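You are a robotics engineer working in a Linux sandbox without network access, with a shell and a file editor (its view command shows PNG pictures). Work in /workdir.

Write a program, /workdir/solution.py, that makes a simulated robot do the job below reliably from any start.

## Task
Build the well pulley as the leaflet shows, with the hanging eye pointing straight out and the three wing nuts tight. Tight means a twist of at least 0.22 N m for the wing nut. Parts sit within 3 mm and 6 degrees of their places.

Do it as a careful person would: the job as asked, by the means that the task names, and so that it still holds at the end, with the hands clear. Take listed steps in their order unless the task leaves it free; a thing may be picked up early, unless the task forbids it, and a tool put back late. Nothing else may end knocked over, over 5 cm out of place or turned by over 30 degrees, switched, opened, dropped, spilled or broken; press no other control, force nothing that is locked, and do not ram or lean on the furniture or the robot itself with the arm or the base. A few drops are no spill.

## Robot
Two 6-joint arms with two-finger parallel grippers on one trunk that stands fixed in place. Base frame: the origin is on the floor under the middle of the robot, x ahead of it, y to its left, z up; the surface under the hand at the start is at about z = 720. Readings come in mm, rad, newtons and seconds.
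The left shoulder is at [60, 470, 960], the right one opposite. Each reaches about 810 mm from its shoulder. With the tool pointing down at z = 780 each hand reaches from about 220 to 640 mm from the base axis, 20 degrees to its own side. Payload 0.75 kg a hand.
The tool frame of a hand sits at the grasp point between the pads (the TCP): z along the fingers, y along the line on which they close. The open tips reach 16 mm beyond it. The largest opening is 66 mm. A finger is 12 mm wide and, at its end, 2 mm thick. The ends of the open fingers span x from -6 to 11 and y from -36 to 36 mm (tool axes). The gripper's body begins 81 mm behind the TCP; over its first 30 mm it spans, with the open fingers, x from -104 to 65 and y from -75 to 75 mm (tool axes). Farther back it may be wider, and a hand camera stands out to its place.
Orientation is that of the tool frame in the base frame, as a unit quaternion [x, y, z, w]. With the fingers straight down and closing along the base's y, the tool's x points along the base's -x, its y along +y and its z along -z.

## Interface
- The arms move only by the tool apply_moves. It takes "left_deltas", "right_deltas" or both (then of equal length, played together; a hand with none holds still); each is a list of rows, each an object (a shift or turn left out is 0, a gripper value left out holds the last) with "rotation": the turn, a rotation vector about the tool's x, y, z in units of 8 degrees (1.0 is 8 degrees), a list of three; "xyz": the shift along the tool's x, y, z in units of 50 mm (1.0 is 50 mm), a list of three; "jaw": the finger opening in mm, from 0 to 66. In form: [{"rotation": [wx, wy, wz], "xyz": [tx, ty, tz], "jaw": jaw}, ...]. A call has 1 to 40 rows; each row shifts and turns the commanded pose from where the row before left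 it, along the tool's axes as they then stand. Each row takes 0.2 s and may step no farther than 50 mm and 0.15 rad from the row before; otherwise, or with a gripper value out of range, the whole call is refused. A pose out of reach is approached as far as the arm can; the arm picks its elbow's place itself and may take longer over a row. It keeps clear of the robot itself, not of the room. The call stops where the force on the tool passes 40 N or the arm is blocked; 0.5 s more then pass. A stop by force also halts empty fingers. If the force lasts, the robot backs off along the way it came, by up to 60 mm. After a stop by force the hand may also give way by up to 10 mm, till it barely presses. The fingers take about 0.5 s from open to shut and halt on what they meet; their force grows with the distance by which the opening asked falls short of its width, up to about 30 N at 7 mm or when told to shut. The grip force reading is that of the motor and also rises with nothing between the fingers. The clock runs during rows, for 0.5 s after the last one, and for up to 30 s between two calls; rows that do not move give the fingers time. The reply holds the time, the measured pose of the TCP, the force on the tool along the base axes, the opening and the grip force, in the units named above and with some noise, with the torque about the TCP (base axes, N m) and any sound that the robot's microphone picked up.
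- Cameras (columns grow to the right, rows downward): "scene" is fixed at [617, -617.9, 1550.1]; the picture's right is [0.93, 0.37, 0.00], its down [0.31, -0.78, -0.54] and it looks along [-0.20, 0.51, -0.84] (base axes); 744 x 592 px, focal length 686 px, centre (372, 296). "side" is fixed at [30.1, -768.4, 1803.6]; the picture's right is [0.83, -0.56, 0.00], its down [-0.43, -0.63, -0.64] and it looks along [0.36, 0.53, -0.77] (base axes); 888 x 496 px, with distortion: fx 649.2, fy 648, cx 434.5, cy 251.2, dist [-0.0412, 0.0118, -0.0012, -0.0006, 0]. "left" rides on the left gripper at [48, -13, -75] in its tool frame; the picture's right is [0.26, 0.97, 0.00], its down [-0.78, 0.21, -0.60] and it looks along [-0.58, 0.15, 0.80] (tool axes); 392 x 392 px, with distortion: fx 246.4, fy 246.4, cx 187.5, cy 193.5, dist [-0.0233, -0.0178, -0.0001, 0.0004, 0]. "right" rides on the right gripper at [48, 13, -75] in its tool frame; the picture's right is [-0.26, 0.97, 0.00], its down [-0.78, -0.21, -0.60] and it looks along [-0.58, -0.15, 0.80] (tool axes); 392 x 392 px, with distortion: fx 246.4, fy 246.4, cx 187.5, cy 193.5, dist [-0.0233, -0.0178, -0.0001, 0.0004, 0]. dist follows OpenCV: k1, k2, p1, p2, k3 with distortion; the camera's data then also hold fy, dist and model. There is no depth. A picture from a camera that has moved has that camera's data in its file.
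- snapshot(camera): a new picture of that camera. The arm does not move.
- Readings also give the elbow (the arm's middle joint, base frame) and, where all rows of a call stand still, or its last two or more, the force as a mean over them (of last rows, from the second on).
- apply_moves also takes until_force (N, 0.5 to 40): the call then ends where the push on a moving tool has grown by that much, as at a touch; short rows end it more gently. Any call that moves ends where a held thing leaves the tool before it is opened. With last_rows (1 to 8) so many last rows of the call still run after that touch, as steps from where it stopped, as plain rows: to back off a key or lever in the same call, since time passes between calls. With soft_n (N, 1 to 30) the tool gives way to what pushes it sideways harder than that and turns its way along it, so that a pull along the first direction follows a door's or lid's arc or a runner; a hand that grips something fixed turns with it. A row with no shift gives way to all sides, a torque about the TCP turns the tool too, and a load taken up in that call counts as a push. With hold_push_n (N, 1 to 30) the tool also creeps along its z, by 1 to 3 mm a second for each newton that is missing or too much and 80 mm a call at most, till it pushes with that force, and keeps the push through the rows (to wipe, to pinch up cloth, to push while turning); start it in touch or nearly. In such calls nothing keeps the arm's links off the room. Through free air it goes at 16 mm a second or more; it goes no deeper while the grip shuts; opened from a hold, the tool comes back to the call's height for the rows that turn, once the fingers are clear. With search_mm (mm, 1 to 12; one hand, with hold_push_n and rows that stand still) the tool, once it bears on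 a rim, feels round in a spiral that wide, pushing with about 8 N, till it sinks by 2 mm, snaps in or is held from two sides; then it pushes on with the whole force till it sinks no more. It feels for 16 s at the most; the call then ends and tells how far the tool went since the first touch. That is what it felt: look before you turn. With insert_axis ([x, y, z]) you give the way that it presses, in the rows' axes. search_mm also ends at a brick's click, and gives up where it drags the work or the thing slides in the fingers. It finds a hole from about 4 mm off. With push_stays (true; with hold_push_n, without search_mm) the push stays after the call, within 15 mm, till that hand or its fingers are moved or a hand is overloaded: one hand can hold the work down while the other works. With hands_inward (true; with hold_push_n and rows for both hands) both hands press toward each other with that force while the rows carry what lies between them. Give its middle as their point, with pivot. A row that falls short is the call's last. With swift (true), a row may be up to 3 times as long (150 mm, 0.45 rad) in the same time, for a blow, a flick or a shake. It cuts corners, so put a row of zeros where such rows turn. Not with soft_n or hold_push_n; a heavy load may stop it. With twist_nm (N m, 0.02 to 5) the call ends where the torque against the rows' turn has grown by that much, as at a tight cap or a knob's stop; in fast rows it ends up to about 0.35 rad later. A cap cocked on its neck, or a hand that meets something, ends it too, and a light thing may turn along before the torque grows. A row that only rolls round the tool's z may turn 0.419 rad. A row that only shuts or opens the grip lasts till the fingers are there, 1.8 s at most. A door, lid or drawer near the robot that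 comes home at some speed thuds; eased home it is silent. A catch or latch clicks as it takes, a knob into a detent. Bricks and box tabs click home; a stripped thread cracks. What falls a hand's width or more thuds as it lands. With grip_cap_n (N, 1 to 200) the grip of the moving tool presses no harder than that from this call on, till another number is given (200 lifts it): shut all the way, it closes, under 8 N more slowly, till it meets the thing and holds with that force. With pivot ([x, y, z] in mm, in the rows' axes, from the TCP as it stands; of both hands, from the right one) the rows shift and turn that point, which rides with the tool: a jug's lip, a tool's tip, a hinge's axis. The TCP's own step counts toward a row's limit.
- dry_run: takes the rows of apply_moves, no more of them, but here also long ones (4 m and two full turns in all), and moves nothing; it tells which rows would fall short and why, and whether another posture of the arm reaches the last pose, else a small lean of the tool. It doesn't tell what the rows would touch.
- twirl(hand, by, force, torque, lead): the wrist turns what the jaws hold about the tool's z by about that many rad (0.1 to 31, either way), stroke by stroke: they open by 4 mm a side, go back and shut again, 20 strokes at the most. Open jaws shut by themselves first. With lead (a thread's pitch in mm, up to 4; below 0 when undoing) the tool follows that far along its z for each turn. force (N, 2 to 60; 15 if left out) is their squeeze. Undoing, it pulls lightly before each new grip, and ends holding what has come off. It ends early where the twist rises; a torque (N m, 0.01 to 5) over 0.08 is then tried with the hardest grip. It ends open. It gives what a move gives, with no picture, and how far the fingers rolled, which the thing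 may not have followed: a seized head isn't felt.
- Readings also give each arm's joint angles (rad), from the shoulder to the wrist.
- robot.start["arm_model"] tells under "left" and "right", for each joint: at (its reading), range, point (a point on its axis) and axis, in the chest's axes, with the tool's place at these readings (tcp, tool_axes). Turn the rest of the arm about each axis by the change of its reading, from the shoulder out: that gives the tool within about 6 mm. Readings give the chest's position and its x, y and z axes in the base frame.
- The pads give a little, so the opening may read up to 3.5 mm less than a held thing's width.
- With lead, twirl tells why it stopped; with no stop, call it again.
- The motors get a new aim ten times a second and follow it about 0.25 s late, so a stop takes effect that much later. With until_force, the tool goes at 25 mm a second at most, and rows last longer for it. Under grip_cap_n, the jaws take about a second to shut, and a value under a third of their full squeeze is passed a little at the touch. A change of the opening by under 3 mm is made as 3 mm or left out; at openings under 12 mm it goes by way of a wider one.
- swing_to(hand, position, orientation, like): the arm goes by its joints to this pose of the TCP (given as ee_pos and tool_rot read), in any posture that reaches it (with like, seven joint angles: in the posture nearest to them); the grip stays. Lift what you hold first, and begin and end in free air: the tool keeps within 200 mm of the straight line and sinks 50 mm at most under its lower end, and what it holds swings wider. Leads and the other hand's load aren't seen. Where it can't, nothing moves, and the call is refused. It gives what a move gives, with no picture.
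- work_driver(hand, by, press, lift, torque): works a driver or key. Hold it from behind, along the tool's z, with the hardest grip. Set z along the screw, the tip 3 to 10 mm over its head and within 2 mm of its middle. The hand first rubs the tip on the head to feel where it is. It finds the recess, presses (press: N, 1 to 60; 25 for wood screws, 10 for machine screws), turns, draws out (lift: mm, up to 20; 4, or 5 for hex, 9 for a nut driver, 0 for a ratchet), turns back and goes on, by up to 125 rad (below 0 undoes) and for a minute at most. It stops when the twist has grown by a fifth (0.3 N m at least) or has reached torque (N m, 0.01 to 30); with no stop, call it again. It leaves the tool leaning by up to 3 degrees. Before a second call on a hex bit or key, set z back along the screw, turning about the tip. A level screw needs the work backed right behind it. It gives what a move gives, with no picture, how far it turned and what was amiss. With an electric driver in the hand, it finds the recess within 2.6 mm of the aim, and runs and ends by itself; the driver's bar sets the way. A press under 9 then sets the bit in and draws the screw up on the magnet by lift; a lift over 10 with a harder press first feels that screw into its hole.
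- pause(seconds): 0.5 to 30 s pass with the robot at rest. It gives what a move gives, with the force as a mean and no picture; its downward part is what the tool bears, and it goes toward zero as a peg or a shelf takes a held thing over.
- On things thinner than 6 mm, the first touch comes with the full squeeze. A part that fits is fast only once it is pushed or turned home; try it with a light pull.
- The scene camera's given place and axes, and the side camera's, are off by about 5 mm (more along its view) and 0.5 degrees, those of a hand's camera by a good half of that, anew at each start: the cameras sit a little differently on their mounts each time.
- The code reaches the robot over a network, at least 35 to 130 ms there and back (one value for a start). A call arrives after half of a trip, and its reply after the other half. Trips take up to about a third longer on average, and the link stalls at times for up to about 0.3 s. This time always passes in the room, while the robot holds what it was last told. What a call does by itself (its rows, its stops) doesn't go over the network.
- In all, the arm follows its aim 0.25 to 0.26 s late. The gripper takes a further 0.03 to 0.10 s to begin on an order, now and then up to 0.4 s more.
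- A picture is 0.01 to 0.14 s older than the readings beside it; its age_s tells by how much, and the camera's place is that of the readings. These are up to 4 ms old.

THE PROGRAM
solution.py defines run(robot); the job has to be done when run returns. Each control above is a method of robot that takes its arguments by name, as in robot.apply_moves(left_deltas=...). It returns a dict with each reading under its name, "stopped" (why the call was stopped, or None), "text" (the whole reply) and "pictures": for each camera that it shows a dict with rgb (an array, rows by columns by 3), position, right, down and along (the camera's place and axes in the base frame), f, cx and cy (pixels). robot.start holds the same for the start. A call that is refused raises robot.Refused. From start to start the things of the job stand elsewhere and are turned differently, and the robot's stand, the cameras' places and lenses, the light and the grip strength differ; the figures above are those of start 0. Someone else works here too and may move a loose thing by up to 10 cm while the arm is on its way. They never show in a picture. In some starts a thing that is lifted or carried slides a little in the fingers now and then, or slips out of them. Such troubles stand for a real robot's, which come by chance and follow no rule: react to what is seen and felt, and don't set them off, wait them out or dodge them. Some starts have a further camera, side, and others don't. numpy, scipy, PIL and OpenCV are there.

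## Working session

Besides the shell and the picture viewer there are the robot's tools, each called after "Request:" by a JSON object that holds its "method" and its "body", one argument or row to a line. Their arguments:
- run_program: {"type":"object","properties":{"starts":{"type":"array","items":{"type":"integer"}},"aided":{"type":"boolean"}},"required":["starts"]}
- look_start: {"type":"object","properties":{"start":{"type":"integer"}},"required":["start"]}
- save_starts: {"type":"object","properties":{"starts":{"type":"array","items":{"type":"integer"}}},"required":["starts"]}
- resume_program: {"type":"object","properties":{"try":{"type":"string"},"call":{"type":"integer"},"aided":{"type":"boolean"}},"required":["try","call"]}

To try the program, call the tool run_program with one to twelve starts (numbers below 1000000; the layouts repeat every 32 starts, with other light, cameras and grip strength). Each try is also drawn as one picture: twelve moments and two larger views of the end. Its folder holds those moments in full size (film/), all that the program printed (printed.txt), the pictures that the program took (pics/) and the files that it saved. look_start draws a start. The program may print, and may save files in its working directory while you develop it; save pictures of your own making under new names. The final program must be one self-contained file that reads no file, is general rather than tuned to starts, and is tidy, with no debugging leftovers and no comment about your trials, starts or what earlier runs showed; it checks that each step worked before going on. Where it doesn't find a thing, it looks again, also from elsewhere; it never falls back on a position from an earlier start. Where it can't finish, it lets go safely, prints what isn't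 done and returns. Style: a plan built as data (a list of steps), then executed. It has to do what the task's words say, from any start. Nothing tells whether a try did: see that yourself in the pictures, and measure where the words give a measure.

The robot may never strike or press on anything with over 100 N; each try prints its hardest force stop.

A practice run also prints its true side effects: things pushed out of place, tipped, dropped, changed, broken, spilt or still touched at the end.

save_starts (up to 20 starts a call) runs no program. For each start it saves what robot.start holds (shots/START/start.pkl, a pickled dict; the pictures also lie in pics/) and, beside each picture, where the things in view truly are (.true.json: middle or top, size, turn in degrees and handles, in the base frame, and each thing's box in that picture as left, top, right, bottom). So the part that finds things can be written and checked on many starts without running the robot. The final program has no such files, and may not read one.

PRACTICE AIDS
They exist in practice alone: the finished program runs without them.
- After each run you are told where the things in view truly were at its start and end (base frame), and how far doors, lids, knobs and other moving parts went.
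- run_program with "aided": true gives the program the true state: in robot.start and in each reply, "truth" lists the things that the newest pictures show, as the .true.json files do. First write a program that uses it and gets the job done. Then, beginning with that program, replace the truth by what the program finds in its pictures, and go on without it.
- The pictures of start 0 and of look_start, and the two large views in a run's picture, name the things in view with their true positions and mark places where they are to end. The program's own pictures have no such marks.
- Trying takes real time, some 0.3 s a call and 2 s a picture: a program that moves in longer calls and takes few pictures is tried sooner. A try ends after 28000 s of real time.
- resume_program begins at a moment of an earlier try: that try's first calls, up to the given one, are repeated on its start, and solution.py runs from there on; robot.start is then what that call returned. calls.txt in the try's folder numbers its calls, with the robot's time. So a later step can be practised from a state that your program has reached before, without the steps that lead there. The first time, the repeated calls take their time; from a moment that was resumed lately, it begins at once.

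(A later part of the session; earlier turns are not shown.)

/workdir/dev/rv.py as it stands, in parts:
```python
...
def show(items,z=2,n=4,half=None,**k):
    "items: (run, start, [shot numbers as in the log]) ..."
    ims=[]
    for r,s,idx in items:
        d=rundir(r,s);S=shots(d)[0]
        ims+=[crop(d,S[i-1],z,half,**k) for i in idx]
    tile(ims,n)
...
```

```bash
cd /workdir; cat src/p4*.py src/p8*.py
```

```text
# -------------------------------------------------------------------------------------------------------- motion

class Trouble(Exception):
    """A step went wrong; the message says what was seen or felt."""


class Hand(Arm):
    """An arm with its command. Friction leaves each joint short of its aim, so the aim is made to lead it."""

    FRICTION = vec(0.14, 1.1, 0.45, 0.2, 0.2, 0.2) * DEG
    SCATTER = vec(0.03, 0.12, 0.08, 0.08, 0.06, 0.1) * DEG
    LEAST_STEP = vec(0.012, 0.05, 0.05, 0.04, 0.035, 0.1) * DEG

    def __init__(self, start, name):
        super().__init__(start, name)
        self.q = self.inverse(self.read(start))
        self.aim = self.q.copy()
        self.way = np.zeros(6)                              # the direction in which each joint was last sent
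        self.drag = np.c_[np.zeros(6), self.FRICTION]       # for each joint: the lead's middle and its half width
        self.drag_cov = np.array([np.diag([(0.3 * DEG + 0.2 * f) ** 2, (0.2 * f) ** 2]) for f in self.FRICTION])
        self.width = self.gripped = start[f"{name}_grip_width"]
        self.sent, self.travel = np.zeros(6, bool), 0.0     # the joints that the last move sent, and its length
        self.grip_force = start[f"{name}_finger_force"]
        self.force = vec(*start[f"{name}_ft_force"])
        self.torque = vec(*start[f"{name}_wrist_torque"])

    @property
    def tool(self):
        return self.true(self.q)

    def lead(self, q, way):
        return self.drag[:, 0] + self.drag[:, 1] * way + vec(0, -0.8 * DEG * self.load(q)[0], 0, 0, 0, 0)

    def learn(self, sent, travel):
        """Learns the leads from where the joints that were sent have come to rest in free air."""
        misses = self.aim - self.q - self.lead(self.q, self.way)
        for j in np.flatnonzero(sent):
            cov, row = self.drag_cov[j], vec(1, self.way[j])
            cov[0, 0] += self.SCATTER[j] ** 2 * (0.7 + travel / 20)
            gain = cov @ row / (row @ cov @ row + self.SCATTER[j] ** 2)
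            self.drag[j] += gain * np.clip(misses[j], -1.5 * DEG, 1.5 * DEG)
            cov -= np.outer(gain, row @ cov)
        self.drag[:, 1] = np.clip(self.drag[:, 1], 0.4 * self.FRICTION, 2 * self.FRICTION)

    def aims_for(self, path):
        """The aims that make the joints follow a path, and which joints it moves."""
        aims, aim, here, sent = [], self.aim, self.q.copy(), np.zeros(6, bool)
        for q in path:
            moves = np.abs(q - here) > self.LEAST_STEP
            self.way[moves] = np.sign(q - here)[moves]
            here[moves] = q[moves]
            aim = np.where(moves, np.clip(q + self.lead(q, self.way), self.LOW - 0.04, self.HIGH + 0.025), aim)
            aims.append(aim)
            sent |= moves
        return aims, sent

    def rows_for(self, aims):
        """The rows that take the command through these aims; a step that is too long for a row is halved."""
        rows, aims = [], list(aims)
        while aims:
            change, step = np.abs(aims[0] - self.aim), self.forward(self.aim).inv() @ self.forward(aims[0])
            if change.max() > 0.41 or norm(step.p) > 46 or (change[:5].max() > 1e-9 and norm(rotvec(step.R)) > 0.145):
                aims.insert(0, (self.aim + aims[0]) / 2)
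            else:
                rows.append({"xyz": (step.p / 50).round(6).tolist(), "rotation": (rotvec(step.R) / (8 * DEG)).round(6).tolist()})
                self.aim = aims.pop(0)
        return rows

    def restart(self):
        """After a call that ended early, the command lies where the tool is."""
        self.aim, self.way = self.q.copy(), np.zeros(6)
        self.unsettle()

    def unsettle(self):
        """Has the leads learnt anew, as when the load has changed."""
        self.drag_cov[:, 0, 0] += (0.5 * self.FRICTION) ** 2

    def correction(self, goal, point, slack):
        """Joints that bring a point of the tool to its place at goal, sparing the stiff joints where they can.

        Slack is the error that matters little: sideways, in height and in angle. The place goes before the angle.
        """
        tool, twists = self.true(self.q, twists=True)
        jacobian = twists[:, :6].copy()
        jacobian[:3] -= skew(tool.R @ point) @ jacobian[3:]
        weights = 1 / np.repeat(slack, (2, 1, 3))
        turn = rotvec(goal.R @ tool.R.T)
        error = np.r_[goal.out(point) - tool.out(point), unit(turn) * min(norm(turn), 4 * DEG)] * weights
        jacobian *= weights[:, None]
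        used = np.ones(6, bool)
        for _ in range(6):
            step = np.zeros(6)
            a = jacobian[:, used]
            step[used] = np.linalg.solve(a.T @ a + np.diag((6 * self.FRICTION[used] / DEG) ** 2), a.T @ error)
            least = self.LEAST_STEP * np.where(step * self.way < 0, vec(1.5, 3, 3, 1.5, 1.5, 2), 1.01)
            barred = np.where(step > 0, self.q + step > self.HIGH, self.q + step < self.LOW)
            short = np.where(used, np.abs(step) / least * ~barred, np.inf)
            if short.min() >= 1:
                break
            used[short.argmin()] = False
        return self.q + step * used


class Rig:
    """The robot with its two hands and what is known of the room."""

    def __init__(self, robot, kinds):
        self.robot = robot
        self.hands = {name: Hand(robot.start, name) for name in ("left", "right")}
        self.left, self.right = self.hands.values()
        self.tracker = Tracker(self.hands, kinds)
        self.reply = robot.start

    def joints(self):
        return {name: hand.q for name, hand in self.hands.items()}

    def where(self, thing):
        return self.tracker.pose_of(thing, self.joints())

    def _note_joints(self, hand, q):
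        before, after = hand.forward(hand.q), hand.forward(q)
        hand.q = q
        travel = norm(after.p - before.p) + 100 * norm(rotvec(after.R @ before.R.T))
        self.tracker.arm_moved(hand.name, travel)
        return travel

    def note(self, reply):
        self.reply = reply
        for name, hand in self.hands.items():
            hand.width, hand.grip_force = reply[f"{name}_grip_width"], reply[f"{name}_finger_force"]
            hand.force, hand.torque = vec(*reply[f"{name}_ft_force"]), vec(*reply[f"{name}_wrist_torque"])
            hand.travel = self._note_joints(hand, hand.inverse(hand.read(reply)))

    def send(self, hand, rows, **options):
        for first in range(0, len(rows), 40):
            try:
                self.note(self.robot.apply_moves(**{f"{hand.name}_deltas": rows[first:first + 40]}, **options))
                why = self.reply["stopped"] or next((why for key, why in self.reply.items() if "out of reach" in key), None)
            except self.robot.Refused as refusal:
                why = refusal
            if why:
                hand.restart()
                # A stop sets the command to the measured pose; else a swing to that pose does.
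                if why is not self.reply["stopped"]:
                    with suppress(self.robot.Refused):
                        self.robot.swing_to(hand=hand.name, position=self.reply[f"{hand.name}_ee_pos"],
                                            orientation=self.reply[f"{hand.name}_tool_rot"])
                raise Trouble(f"the {hand.name} hand did not get there: {why}")

    def follow(self, hand, path, jaw=None, rest=1, free=True):
        """Takes the joints along a path, a row for each of its points. In free air the leads are learnt."""
        aims, hand.sent = hand.aims_for(path)
        rows = hand.rows_for(aims) + [{} for _ in range(rest)]
        if jaw is not None:
            rows[0]["jaw"] = float(jaw)
        self.send(hand, rows)
        if free:
            hand.learn(hand.sent, hand.travel)

    def straight(self, hand, goal, pace=20.0, **options):
        """Takes the tool in a straight line to a true pose, at about pace mm a row."""
        start = hand.tool
        length = norm(goal.p - start.p) + 200 * norm(rotvec(goal.R @ start.R.T))
        self.follow(hand, [hand.solve(start.toward(goal, share)) for share in eased(length / pace)], **options)

    def settle(self, hand, goal, point=Z * 14, within=(0.4, 1.0), tries=8, free=True):
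        """Corrects the tool till a point of it is within so many mm of its place, sideways and in height."""
        for attempt in range(tries + 1):
            miss = hand.tool.out(point) - goal.out(point)
            turned = norm(rotvec(goal.R @ hand.tool.R.T))
            if norm(miss[:2]) < within[0] and abs(miss[2]) < within[1] and turned < 2 * DEG:
                return True
            if attempt < tries:
                self.follow(hand, [hand.correction(goal, point, (within[0] / 2, within[1], 0.8 * DEG))], free=free)
        return False

    def relax(self, hand, back=0.7):
        """Takes the push out of an arm where it stands, and pulls back by a share of what its friction holds."""
        hand.way *= -back
        self.send(hand, hand.rows_for([hand.q + hand.lead(hand.q, hand.way)]))

    def set_jaw(self, hand, width, **options):
        self.send(hand, [{"jaw": float(width)}, {}], **options)

    def view(self, hand):
        picture = self.robot.snapshot(camera=hand.name)["pictures"][hand.name]
        self._note_joints(hand, hand.inverse(camera_pose(picture) @ hand.mount.inv()))
        view = View(hand.name, picture, self.joints(), {name: each.width for name, each in self.hands.items()})
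        self.tracker.mask_fingers(view)
        return view

    def look(self, hand, things=None):
        view = self.view(hand)
        self.tracker.update([view], things)
        return view


def eased(steps):
    """Shares of a way, from the first step to 1, with shorter steps at both ends."""
    if steps < 2.5:
        return np.linspace(0, 1, int(steps) + 2)[1:]
    t = np.linspace(0, 1, int(steps * 1.3) + 3)[1:]
    return 0.4 * t + 0.6 * t * t * (3 - 2 * t)


# ------------------------------------------------------------------------------------------------------ handling

SLIDE = vec(3, 0.3, 3, 0.03, 0.25, 0.05)     # how far a held thing may have slid in the fingers
SHOVE = vec(1, 1, 0, 0, 0, 0.014)            # a small push of a thing over the table
ASTRAY = vec(2, 2, 2, 0.1, 0.1, 0.1)         # the doubt about a thing that has yet to be looked for


class Handler(Scout):
    """Takes things and sets them down."""

    def lower(self, hand, goal, point, step=2.0, slack=(0.25, 1.0, 0.8 * DEG)):
        """Lowers a point of the tool to its place at goal, till it is there, bears on something or goes astray.

        Returns how far above its place the point has stayed.
        """
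        def height():
            return (hand.tool.out(point) - goal.out(point))[2]

        def stray():
            return vec(norm((hand.tool.out(point) - goal.out(point))[:2]), norm(rotvec(goal.R @ hand.tool.R.T)))

        forces, push, allowed = [], 0.0, stray() + (5, 6 * DEG)
        for _ in range(80):
            before = height()
            if before < 0.6 or np.any(stray() > allowed):
                break
            wanted = min(step, before) + push
            self.follow(hand, [hand.correction(goal.shifted(Z * (before - wanted)), point, slack)], free=False)
            moved = before - height()
            if moved > 0.4 * min(step, before):
                forces.append(hand.force[2])
                if not push:
                    hand.learn(hand.sent, moved)
                push = 0.5 * push if moved < step else 0.0
            elif push > 12 or (push > 1 and hand.force[2] > max(np.median(forces or [4]), 2) + 4):
                break
            else:
                push += 1.6
        return height()

    def reach_for(self, hand, thing, tool, opening, depth, sink=0.0):
        """Brings the open fingers from above to a pose that tool() gives anew after each picture of a thing.

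        Depth is how far the thing stands up between the fingers; they may sink a little more to meet the ground.
        """
        def above(height):
            goal = tool()
            return goal.shifted(unit(Z - goal.R[:, 1] * goal.R[2, 1]) * height)

        def watch():
            watched = thing.holder or thing
            if self.refit([self.view(hand)], watched, np.outer((0, 2, 5), SHOVE)) < watched.least_support + 0.03:
                self.shunned.append(tool())
                raise Trouble(f"the {thing.kind} is not where it was seen")

        self.travel(hand, above(max(depth, 10) + 22), opening)
        watch()
        self.straight(hand, above(depth + 5), 8)
        watch()
        self.settle(hand, above(depth + 4), PAD, (0.8, 2), 3)
        if self.lower(hand, above(0), PAD, 3.0) > 3:
            self.shunned.append(tool())
            raise Trouble(f"the fingers met something on their way to the {thing.kind}")
        self.settle(hand, above(0), PAD, (0.9, 1.2), 3, free=False)
        if sink:
            self.lower(hand, above(-sink), PAD, 1.5)
        if hand.force[2] > 3:
            self.relax(hand)
        self.look(hand)

    def jostle(self, point):
        """Allows for the board at a point to have slid under the fingers, with what lies on it."""
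        def over(board, place):
            return board.shape.distance(board.pose.into(vec(*place[:2], TABLE + 4)[None]))[0] < 15

        for board in (self.parts_board, self.wheel_board):
            if over(board, point):
                self.tracker.doubt(board, 1.5 * SHOVE, [thing for thing in self.tracker.known() if thing.kind in LOOKS
                                                        and thing.holder is None and over(board, thing.pose.p)])

    def take(self, thing, plan, lift=45):
        hand, grip = plan.hand, plan.grip
        thing.pose = thing.origin = thing.pose @ plan.like

        def tool():
            return (thing.pose @ grip.tool).shifted(Z * plan.rise)

        depth = thing.pose.out(thing.shape.corners)[:, 2].max() - tool().out(Z * 16)[2]
        self.reach_for(hand, thing, tool, grip.openings[1], depth, min(plan.rise, 1.2))
        self.set_jaw(hand, 0)
        self.jostle(thing.pose.p)
        if abs(hand.width + 1 - grip.width) > 3.5:
            self.shunned.append(tool())
            width = hand.width
            self.set_jaw(hand, grip.openings[1])
            raise Trouble(f"the fingers shut to {width} mm on the {thing.kind}")
        held = hand.tool.inv() @ thing.pose
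        middle = held.out(grip.tool.out(PAD))
        held = held.turned(swing(held.R @ grip.tool.R[:, 1], Y), middle).shifted(-Y * middle[1])
        self.tracker.put(thing, held, (0.7, 0.4, 0.7, 0.015, 0.04, 0.015), hand)
        hand.gripped = hand.width
        hand.unsettle()
        self.rise(hand, lift)
        self.check_hold(hand, thing)

    def still_holds(self, hand):
        return hand.width > max(hand.gripped - 5, 2)

    def check_hold(self, hand, thing):
        """Looks at a held thing, which may have slid in the fingers or out of them."""
        if not self.still_holds(hand):
            raise Trouble(f"the {thing.kind} has slipped out of the fingers")
        self.tracker.doubt(thing, (0.3, 0.05, 0.3, 0.003, 0.015, 0.003))
        if thing is not self.base:
            self.tracker.doubt(self.base, 0.4 * SHOVE)
        view = self.view(hand)
        if self.refit([view], thing, np.outer((0, 1, 2.5), SLIDE), 0.8) < thing.least_support + 0.03:
            raise Trouble(f"the {thing.kind} has turned in the fingers")
        return view

    def held_grip(self, hand, thing):
        return Grip(thing.pose.inv(), hand.gripped + 1)

    def let_go(self, hand, thing):
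        self.tracker.put(thing, self.where(thing), (1.5, 1.5, 1, 0.02, 0.02, 0.03))
        self.set_jaw(hand, min(hand.gripped + 1 + SPARE, 66))
        self.jostle(thing.pose.p)
        hand.unsettle()

    def set_down(self, hand, thing, goals, lift=40):
        leave = plan_leaving(hand, self.room(), self.held_grip(hand, thing), goals)
        if leave is None:
            raise Trouble(f"the hand finds no place for the {thing.kind} as it holds it")

        def tool(height):
            return goals.poses[leave.index].shifted(Z * height) @ thing.pose.inv()

        self.travel(hand, tool(lift))
        self.check_hold(hand, thing)
        self.straight(hand, tool(8), 6)
        self.settle(hand, tool(7), thing.pose.out(thing.shape.centre), (2, 2), 2)
        self.lower(hand, tool(-2), thing.pose.out(thing.shape.centre))
        self.relax(hand)
        self.let_go(hand, thing)
        self.rise(hand, 45)

    def nudge(self, thing):
        """Moves a thing that no grip can take toward free and level ground. The fingertips push it, or drag it by its top."""
        room, points, centre = self.room(thing), thing.pose.out(thing.shape.cloud), thing.pose.out(thing.shape.centre)
        about = np.array([way * r for way in SPINS.R[:, 0] for r in (0.5 * thing.shape.radius, thing.shape.radius + 10)])
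        hand, top = self.nearer_hand(centre), points[np.argmax(points[:, 2] - 0.5 * norm((points - centre)[:, :2], axis=1))]
        strokes = [(np.inf, hand.tool, Z)]
        for way in SPINS.R[:, 0]:
            blocked = -min(room.gap(thing.shape, thing.pose.shifted(way * far + Z * 2), 0) for far in (8, 16, 24))
            cost = 2 * blocked + np.abs(room.height(centre + 25 * way + about) - points[:, 2].min()).mean() / 2
            starts = [(cost + 4, top, 25 * way - 2 * Z)]
            for aside in (0, -5, 5, -9, 9):
                line = centre + aside * cross(Z, way)
                met = points[np.abs((points - line) @ cross(Z, way)) < 5]
                behind = line - way * (((line - met) @ way).max(initial=0) + 9)
                behind[2] = room.height(behind + np.outer(range(-6, 44, 3), way)).max() + 1.5
                if behind[2] < met[:, 2].max(initial=0) - 2:
                    starts.append((cost + abs(aside) / 6, behind, 36 * way))
            for R in OUTLOOKS[np.abs(OUTLOOKS[:, :, 1] @ way) < 0.3] if blocked < 2 else ():
                strokes += [(price, Pose(start - R @ TIP, R), shift) for price, start, shift in starts]
        costs, tools, shifts = zip(*strokes)
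        costs = vec(*costs) + 2 * room.misgivings(stack(tools)) + np.max(
            [room.rough_costs(hand, stack(tools).shifted(np.array(shifts) * share), Grip(None, 4 - SPARE), 0) for share in (0, 1)], 0)
        reach = cheapest(costs, lambda index: (max(room.crowding(tools[index].shifted(shifts[index] * share + Z * 2), [4])
                                                   for share in (0, 0.5, 1)), 0), patience=200)
        if reach:
            touch, shift = thing.pose.inv() @ tools[reach.index], shifts[reach.index]
            self.shunned.append(tools[reach.index])
            self.reach_for(hand, thing, lambda: thing.pose @ touch, 4, 3 + top[2] - tools[reach.index].out(TIP)[2], 1.0)
            if shift[2] < 0:
                self.lower(hand, hand.tool.shifted(-Z * 5), PAD, 1.5)
            self.straight(hand, hand.tool.shifted(shift), 4, free=False)
            self.jostle(centre)
            self.tracker.put(thing, thing.pose.shifted(20 * unit(shift * (1, 1, 0))), ASTRAY)
            self.rise(hand, 45)

    def nearer_hand(self, point):
        return min(self.hands.values(), key=lambda hand: norm(point - hand.shoulder))

    def plan(self, thing, goals, limit=12.0):
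        return plan_transfer(self.hands.values(), self.room(thing), thing.kind, thing.pose, goals, limit)

    def spots_for(self, thing):
        """Some free places on the boards, on the mat unless the thing is as dark, and on the table in front of the mat."""
        grounds = [self.mat] * (not thing.dark) + [self.parts_board, self.wheel_board]
        grounds = [(ground.shape.solids[0].max(0), ground.pose) for ground in grounds]
        grounds.append(((115, 40, 0), self.mat.pose @ flat((0, -130, 0))))
        spots = free_spots(self.room(thing), grounds, max(thing.shape.radius, 24))
        if thing is not self.base and len(spots):
            spots = spots[self.base.shape.distance(self.base.pose.into(spots)) > 55]
        return spots[::1 + len(spots) // 45]

    def put_away(self, hand, thing):
        """Sets a held thing down on a free place, or else where it came from."""
        tilts = {0: 0, 88: 1.5, 117: 2} if thing.kind == "nut" else {0: 0, 90: 0} if thing.shape.radius < 30 else {0: 0}
        back = Goals(thing.origin @ likes(thing.kind), np.zeros(len(likes(thing.kind).p)), 6)
        for goals in (goals_at(self.spots_for(thing), thing.kind, tilts), back):
            if plan_leaving(hand, self.room(), self.held_grip(hand, thing), goals):
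                return self.set_down(hand, thing, goals)
        place = thing.origin.out(thing.shape.centre) - self.where(thing).out(thing.shape.centre)
        goal = hand.tool.shifted(place)
        self.travel(hand, goal.shifted(Z * 45))
        self.lower(hand, goal, PAD, 3.0)
        self.let_go(hand, thing)

    def free(self, hand):
        """Brings a hand into free air, empty."""
        thing = self.held(hand)
        if thing and not self.still_holds(hand):
            self.lose(thing)
        if not self.held(hand) and hand.grip_force > 5:
            self.set_jaw(hand, min(hand.width + SPARE, 66))
        if hand.tool.p[2] < TABLE + 100 and self.held(hand) is not self.base:
            self.rise(hand, max(TABLE + 110 - hand.tool.p[2], 30))
        if self.held(hand):
            self.put_away(hand, thing)

    def recover(self):
        """Frees both hands; one that helps waits till the other one is out of its way."""
        try:
            if self.helper:
                self.free(self.other(self.helper))
                self.park(self.other(self.helper))
        finally:
            self.helper = None
        for hand in self.hands.values():
            self.free(hand)

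    def give_up_holds(self):
        """Lowers what the hands still hold on to whatever is under it, and lets it go."""
        for hand in self.hands.values():
            thing = self.held(hand)
            if thing:
                with suppress(Trouble):
                    self.lower(hand, hand.tool.shifted(Z * (TABLE - hand.tool.p[2])), PAD, 4.0)
                self.let_go(hand, thing)
                self.rise(hand, 45)
```

```bash
cd /workdir/dev; sed -n 218,250p ../runs/031_start189/log.txt | cut -c1-420; echo; sed -n 244,256p ../runs/031_start194/log.txt | cut -c1-420; echo; sed -n 203,212p ../runs/031_start190/log.txt | cut -c1-420; python3 -c "
from rv import *
show([(31,189,[274,275,276]),(31,189,[287,288,289]),(31,194,[300,301,302]),(31,190,[243,244,245])],z=1,n=3)"
```

```text
[1282|260] Done: tighten the nut over the sleeve. t1980 cpu112 wall3648
[1282|260]  recover
[1290|262]  measure False [-0.1  0.  43.5] y52 t0.1 s0.75 TRUE[405 -91 778] y-42 t0
[1290|262]  recover
[1312|265]  steady left w43.7 lean 50 [-82.4  -1.2  40.3] F [ 1.5 -2.9 -0.7] studded strap [403 -91 752] y-94 t0 s0.71 TRUE[404 -91 753] y-94 t0
[1342|269]   nut [-0.2 -0.1 43.5] y-0 t0.1 s0.63 TRUE[402 -91 778] y-95 t0  base y-94
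[1343|270]  measure True [-0.1 -0.1 43.5] y-0 t0.0 s0.65 TRUE[402 -91 778] y-95 t0
[1343|270]   wrench 0 right tilt 1 108/-0.05/-3/14 107/-0.02/-0/14 114/0.05/-6/14 120/0.03/-0/14 126/0.06/-1/14 131/0.04/-2/14 138/0.04/-2/14 143/0.09/-2/14 149/0.02/-3/14 155/0.04/2/14 161/0.05/-7/14 164/0.06/4/14 164/0.03/-0/14 studded strap [400 -90 752] y-94 t0 s0.69 TRUE[402 -91 753] y-94 t0
[1343|270]  recover
[1366|273]  steady right w43.7 lean 47 [82.5  0.4 41. ] F [-1.  -0.7 -0.9] studded strap [400 -90 752] y-94 t0 s0.64 TRUE[402 -91 753] y-94 t0
[1388|276]   wrench 0 left tilt 19 -46/0.03/3/11 studded strap [399 -90 752] y-94 t0 s0.64 TRUE[404 -92 753] y-95 t0
[1388|276] TROUBLE  the fingers shut to 11.4 mm on the nut's hub t2148 cpu116 wall4417
[1388|276]  recover
[1398|278]  recover
[1402|280]  measure False [ 0.  -0.3 43.3] y1 t0.1 s0.61 TRUE[404 -91 778] y-94 t0
[1402|280]  recover
[1422|283]  steady left w43.7 lean 50 [-81.3   0.5  41.7] F [-2.1  0.2  0.4] studded strap [402 -91 752] y-94 t0 s0.71 TRUE[404 -91 753] y-95 t0
[1422|283]  recover
[1445|286]  steady right w43.8 lean 47 [80.4  0.7 41.7] F [ 0.8 -0.5 -0.2] studded strap [402 -90 752] y-95 t0 s0.70 TRUE[404 -91 753] y-95 t0
[1481|289]   wrench 0 left tilt 20 -46/0.01/-1/0 studded strap [402 -91 752] y-95 t0 s0.32 TRUE[406 -93 753] y-96 t0
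[1481|289] TROUBLE  the fingers shut to 0.0 mm on the nut's hub t2298 cpu120 wall4934
[1481|289]  recover
[1491|291]  recover
[1495|293]  measure False [ 0.1 -0.1 43.2] y4 t0.0 s0.68 TRUE[406 -93 778] y-91 t0
[1495|293]  recover
[1519|296]  steady left w43.7 lean 50 [-81.1   0.3  40.8] F [ 0.9 -1.7  0.2] studded strap [404 -92 752] y-96 t0 s0.70 TRUE[406 -93 753] y-96 t1
[1519|296]  recover
[1541|299]  steady right w43.7 lean 47 [81.7 -1.  41.7] F [ 0.4  0.2 -0.2] studded strap [404 -91 752] y-96 t0 s0.71 TRUE[406 -93 753] y-97 t0
[1579|303]   nut [ 0.  -0.2 43. ] y-42 t0.1 s0.79 TRUE[405 -93 778] y-139 t0  base y-96
[1580|304]  measure True [-0.1 -0.1 43. ] y-42 t0.1 s0.87 TRUE[405 -93 778] y-139 t0
[1580|304]   wrench 0 left tilt 19 -44/0.02/0/15 -45/0.03/1/15 -52/0.04/-2/14 -60/0.03/-2/14 -68/0.02/-2/14 -76/0.01/0/14 -84/0.05/-0/14 -92/0.02/0/14 -99/-0.01/0/14 -107/0.04/6/14 -108/0.07/-8/11 -108/-0.01/2/11 studded strap [403 -93 752] y-96 t0 s0.71 TRUE[405 -93 753] y-97 t0
[1621|308]   nut [-0.2 -0.2 42.6] y-84 t0.2 s0.83 TRUE[406 -93 778] y180 t0  base y-96
[1622|309]  measure True [ 0.  -0.1 43. ] y-84 t0.2 s0.84 TRUE[406 -93 778] y180 t0

[1540|293]   nut [-0.2  0.  43.4] y-58 t0.3 s0.72 TRUE[512 -36 778] y23 t0  base y-99
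[1541|294]  measure True [-0.1  0.1 43.5] y-58 t0.0 s0.68 TRUE[512 -36 778] y23 t0
[1541|294]   wrench 0 right tilt 13 -35/-0.00/1/14 -35/-0.08/-4/14 -28/0.01/-3/14 -20/0.00/-7/14 -12/-0.01/-8/14 -4/-0.02/7/14 4/-0.02/1/14 12/0.01/0/14 20/-0.02/1/14 27/-0.02/-1/14 34/0.00/-1/14 41/-0.02/0/14 48/0.00/4/14 49/0.05/-1/14 49/-0.03/-0/14 studded strap [511 -34 752] y-99 t0 s0.68 TRUE[512 -36 753] y-99 t0
[1580|298]   nut [-0.  -0.1 43.7] y-113 t0.4 s0.71 TRUE[512 -36 778] y-32 t0  base y-99
[1581|299]  measure True [-0.  -0.1 43.7] y-112 t0.0 s0.71 TRUE[512 -36 778] y-32 t0
[1581|299]   wrench 0 right tilt 12 -145/0.01/4/14 -145/0.01/2/14 -138/0.05/-2/14 -131/0.04/-6/14 -124/0.01/-0/14 -116/0.01/4/14 -108/0.02/4/14 -101/0.05/1/14 -95/0.09/3/14 -89/0.08/1/14 -84/0.20/1/14 -80/0.18/1/14 -76/0.23/0/14 -73/0.25/1/14 -71/0.23/5/14 -68/0.25/1/15 -66/0.28/1/15 -64/0.20/2/15 -62/0.20/1/15 -62/0.03/3/15 studded strap [511 -34 752] y-99 t0 s0.64 TRUE[512 -36 753] y-99 t0
[1599|302]   wrench 0 right tilt 12 89/-0.06/-2/11 studded strap [511 -34 752] y-99 t0 s0.79 TRUE[515 -34 753] y-99 t0
[1599|302] TROUBLE  the fingers shut to 11.0 mm on the nut's hub t2525 cpu123 wall5737
[1599|302]  recover
[1609|304]  recover
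[1614|306]  measure False [ 0.3  0.  43.4] y-112 t0.2 s0.84 TRUE[515 -34 778] y-31 t0
[1614|306]  recover
[1645|309]  steady left w43.8 lean 47 [-82.8  -0.2  38.9] F [ 4.5 -1.9 -0.2] studded strap [514 -32 752] y-99 t0 s0.72 TRUE[515 -33 753] y-98 t0

[1119|237]  recover
[1126|239]  measure False [ 0.3 -0.1 43.7] y-72 t0.1 s0.64 TRUE[405 -28 778] y17 t0
[1126|239]  recover
[1145|242]  steady right w43.7 lean 47 [82.4 -0.4 41.2] F [ 0.  -0.3 -2.4] studded strap [ 404 -100  752] y-91 t0 s0.77 TRUE[ 403 -102  753] y-92 t0
[1174|245]   wrench -75.0 left tilt 7 53/-0.02/-0/14 53/-0.04/-0/14 45/0.06/0/14 36/0.06/-0/14 28/0.08/0/14 20/0.14/-0/14 11/0.12/8/14 2/0.14/5/14 -6/0.16/-1/14 -7/0.15/-5/14 -6/0.04/-0/0 studded strap [ 404 -101  752] y-92 t0 s0.58 TRUE[ 402 -102  753] y-92 t0
[1174|245] TROUBLE  the left hand did not get there: stopped in row 1 (left hand): the held thing left the tool; the commanded pose is now the measured one t1914 cpu109 wall3500
[1174|245]  recover
[1184|247]  recover
[1188|249]  measure False [ 0.7  0.1 43.6] y-121 t0.1 s0.85 TRUE[404 -28 778] y-32 t0
[1188|249]  recover
```

View /workdir/tmp/a.png

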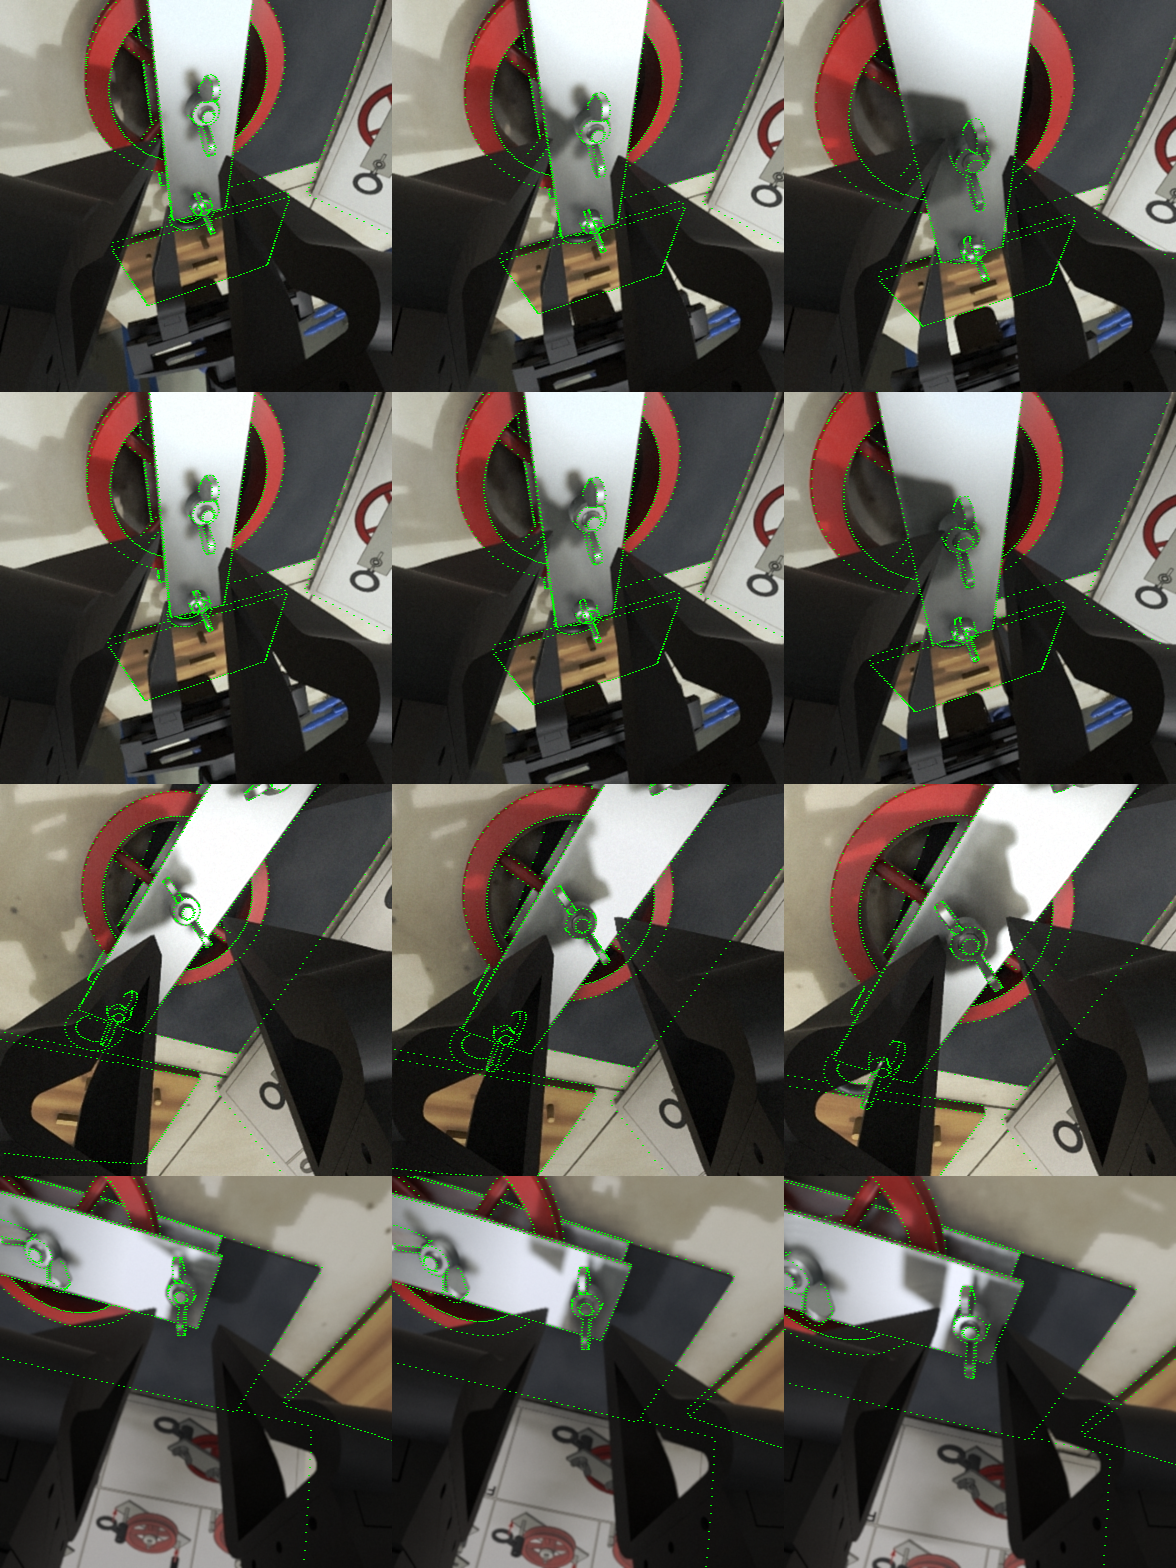

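```bash
cd /workdir/dev; grep -n "^PAD\|^TIP\|PAD, TIP\|PAD =" ../src/*.py; for s in 186 189 190 191 193 194 198 201; do echo == $s; grep "wrench" ../runs/031_start$s/log.txt | python3 -c "
import sys,re
for l in sys.stdin:
    t=re.findall(r'(-?\d+)/(-?[\d.]+)/(-?\d+)/(\d+)',l)
    tw=[float(x[1]) for x in t]
    if tw and max(tw)>0.37: print(l.split('wrench')[1][:24],' '.join('%.2f'%x for x in tw[-13:]))
"; done
```

```text
../src/p5_planning.py:5:PAD = vec(3, 0, 11)     # the point of the tool at which things are held
../src/p5_planning.py:6:TIP = vec(3, 0, 16)     # and that with which the shut fingers press
== 186
 75.0 right tilt 1 -103/ 0.82 0.84 0.81 0.89 0.93 0.99 0.89 1.00 1.10 0.77 0.69 0.55 0.24
 75.0 right tilt 1 -147/ 1.08 1.07 0.69 1.02 1.02 1.01 1.06 1.11 1.08 1.03 1.24 1.11 0.52
 -75.0 left tilt 0 166/- 0.23 0.19 0.20 0.18 0.25 0.25 0.30 0.34 0.29 0.30 0.39 0.36 0.13
 -75.0 left tilt 1 19/-0 -0.01 -0.01 0.20 0.28 0.36 0.37 0.52 1.03 1.35 0.52
 0 left tilt 5 134/-0.04 0.18 0.13 0.20 0.26 0.25 0.31 0.31 0.32 0.35 0.34 0.41 0.36 0.08
== 189
 75.0 right tilt 0 -166/ 1.02 1.13 1.01 1.19 0.87 1.03 1.06 1.05 0.84 0.91 0.92 1.37 0.36
 -75.0 left tilt 6 -20/- 0.23 0.24 0.27 0.23 0.34 0.29 0.33 0.32 0.33 0.89 1.22 1.44 0.56
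 0 left tilt 21 48/-0.05 -0.05 -0.12 0.18 0.19 0.29 0.33 0.35 0.39 0.44 0.21
== 190
 75.0 right tilt 0 -148/ 0.94 1.05 0.90 0.89 1.06 1.00 1.05 1.08 1.01 1.02 0.94 0.87 0.30
 75.0 right tilt 0 -14/- -0.05 -0.05 0.27 0.26 0.34 0.90 1.22 1.13 0.28
 -75.0 left tilt 7 -52/- -0.07 -0.02 0.20 0.25 0.32 0.30 0.34 0.36 0.39 0.43 0.41 0.80 0.32
 -75.0 left tilt 7 72/-0 -0.03 -0.06 0.20 0.27 0.58 1.53 1.69 0.59
 0 right tilt 0 5/-0.03/ 0.30 0.28 0.30 0.24 0.22 0.21 0.31 0.35 0.31 0.32 0.40 0.40 0.07
== 191
 75.0 right tilt 1 -157/ 0.97 1.01 0.93 1.00 1.04 1.07 1.07 1.03 1.06 0.99 1.11 1.08 0.35
 75.0 right tilt 1 -24/- 1.10 1.00 1.08 1.06 1.02 1.16 1.13 1.09 1.07 1.07 1.10 1.26 0.40
 -75.0 left tilt 1 -9/0. 0.03 -0.06 0.21 0.17 0.31 0.28 0.38 0.41 1.36 1.49 0.53
 0 left tilt 13 72/-0.04 0.20 0.24 0.25 0.27 0.24 0.30 0.32 0.33 0.36 0.38 0.41 0.39 0.18
== 193
 75.0 right tilt 1 -57/- 1.12 1.13 1.09 1.02 1.13 1.04 1.11 1.02 1.09 1.06 1.14 1.00 0.35
 75.0 right tilt 1 -104/ -0.04 -0.05 0.22 0.29 0.60 0.70 0.64 0.69 0.92 1.61 0.69
 -75.0 left tilt 1 109/- -0.00 -0.03 0.06 0.26 0.30 0.36 0.37 0.42 1.06 1.33 0.33
 0 left tilt 17 -37/-0.0 0.24 0.27 0.19 0.32 0.30 0.26 0.32 0.31 0.37 0.38 0.39 0.41 0.09
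== 194
 75.0 right tilt 1 -12/- 0.94 0.96 0.93 1.01 1.02 1.07 1.05 1.10 1.08 1.11 1.04 1.02 0.21
 75.0 right tilt 1 -59/- -0.06 -0.02 0.18 0.30 0.59 0.72 0.88 0.61 0.63 0.72 1.54 1.81 0.75
 -75.0 left tilt 13 -70/ -0.11 -0.02 0.21 0.29 0.34 0.40 0.39 0.95 1.13 1.20 0.45
 0 right tilt 13 89/-0.0 -0.02 0.00 0.16 0.30 0.22 0.31 0.32 0.31 0.31 0.37 0.39 0.08
== 198
 75.0 right tilt 1 -87/0 0.64 0.75 0.73 0.71 0.87 0.67 0.72 0.62 0.59 0.58 0.69 0.78 0.21
 75.0 right tilt 1 -130/ -0.05 -0.04 0.20 0.35 0.55 1.18 1.15 0.40
 -75.0 left tilt 3 97/-0 -0.05 -0.05 0.19 0.24 0.30 0.32 0.37 1.19 1.33 0.45
 0 left tilt 13 -104/-0. -0.06 -0.05 0.18 0.25 0.35 0.28 0.26 0.33 0.36 0.33 0.41 0.43 0.16
== 201
 75.0 right tilt 3 -50/- 0.86 0.98 0.91 1.01 0.97 1.02 1.05 1.05 1.05 1.06 1.09 0.88 0.23
 75.0 right tilt 4 -94/- 1.06 0.99 1.15 1.10 1.03 1.12 1.12 1.06 1.03 1.15 1.09 1.39 0.28
 -75.0 left tilt 1 104/- -0.03 0.02 0.09 0.29 0.35 0.35 0.37 0.55 1.26 1.37 0.45
 0 left tilt 4 41/-0.01/ 0.26 0.27 0.22 0.24 0.22 0.24 0.27 0.28 0.32 0.34 0.40 0.40 0.11
```

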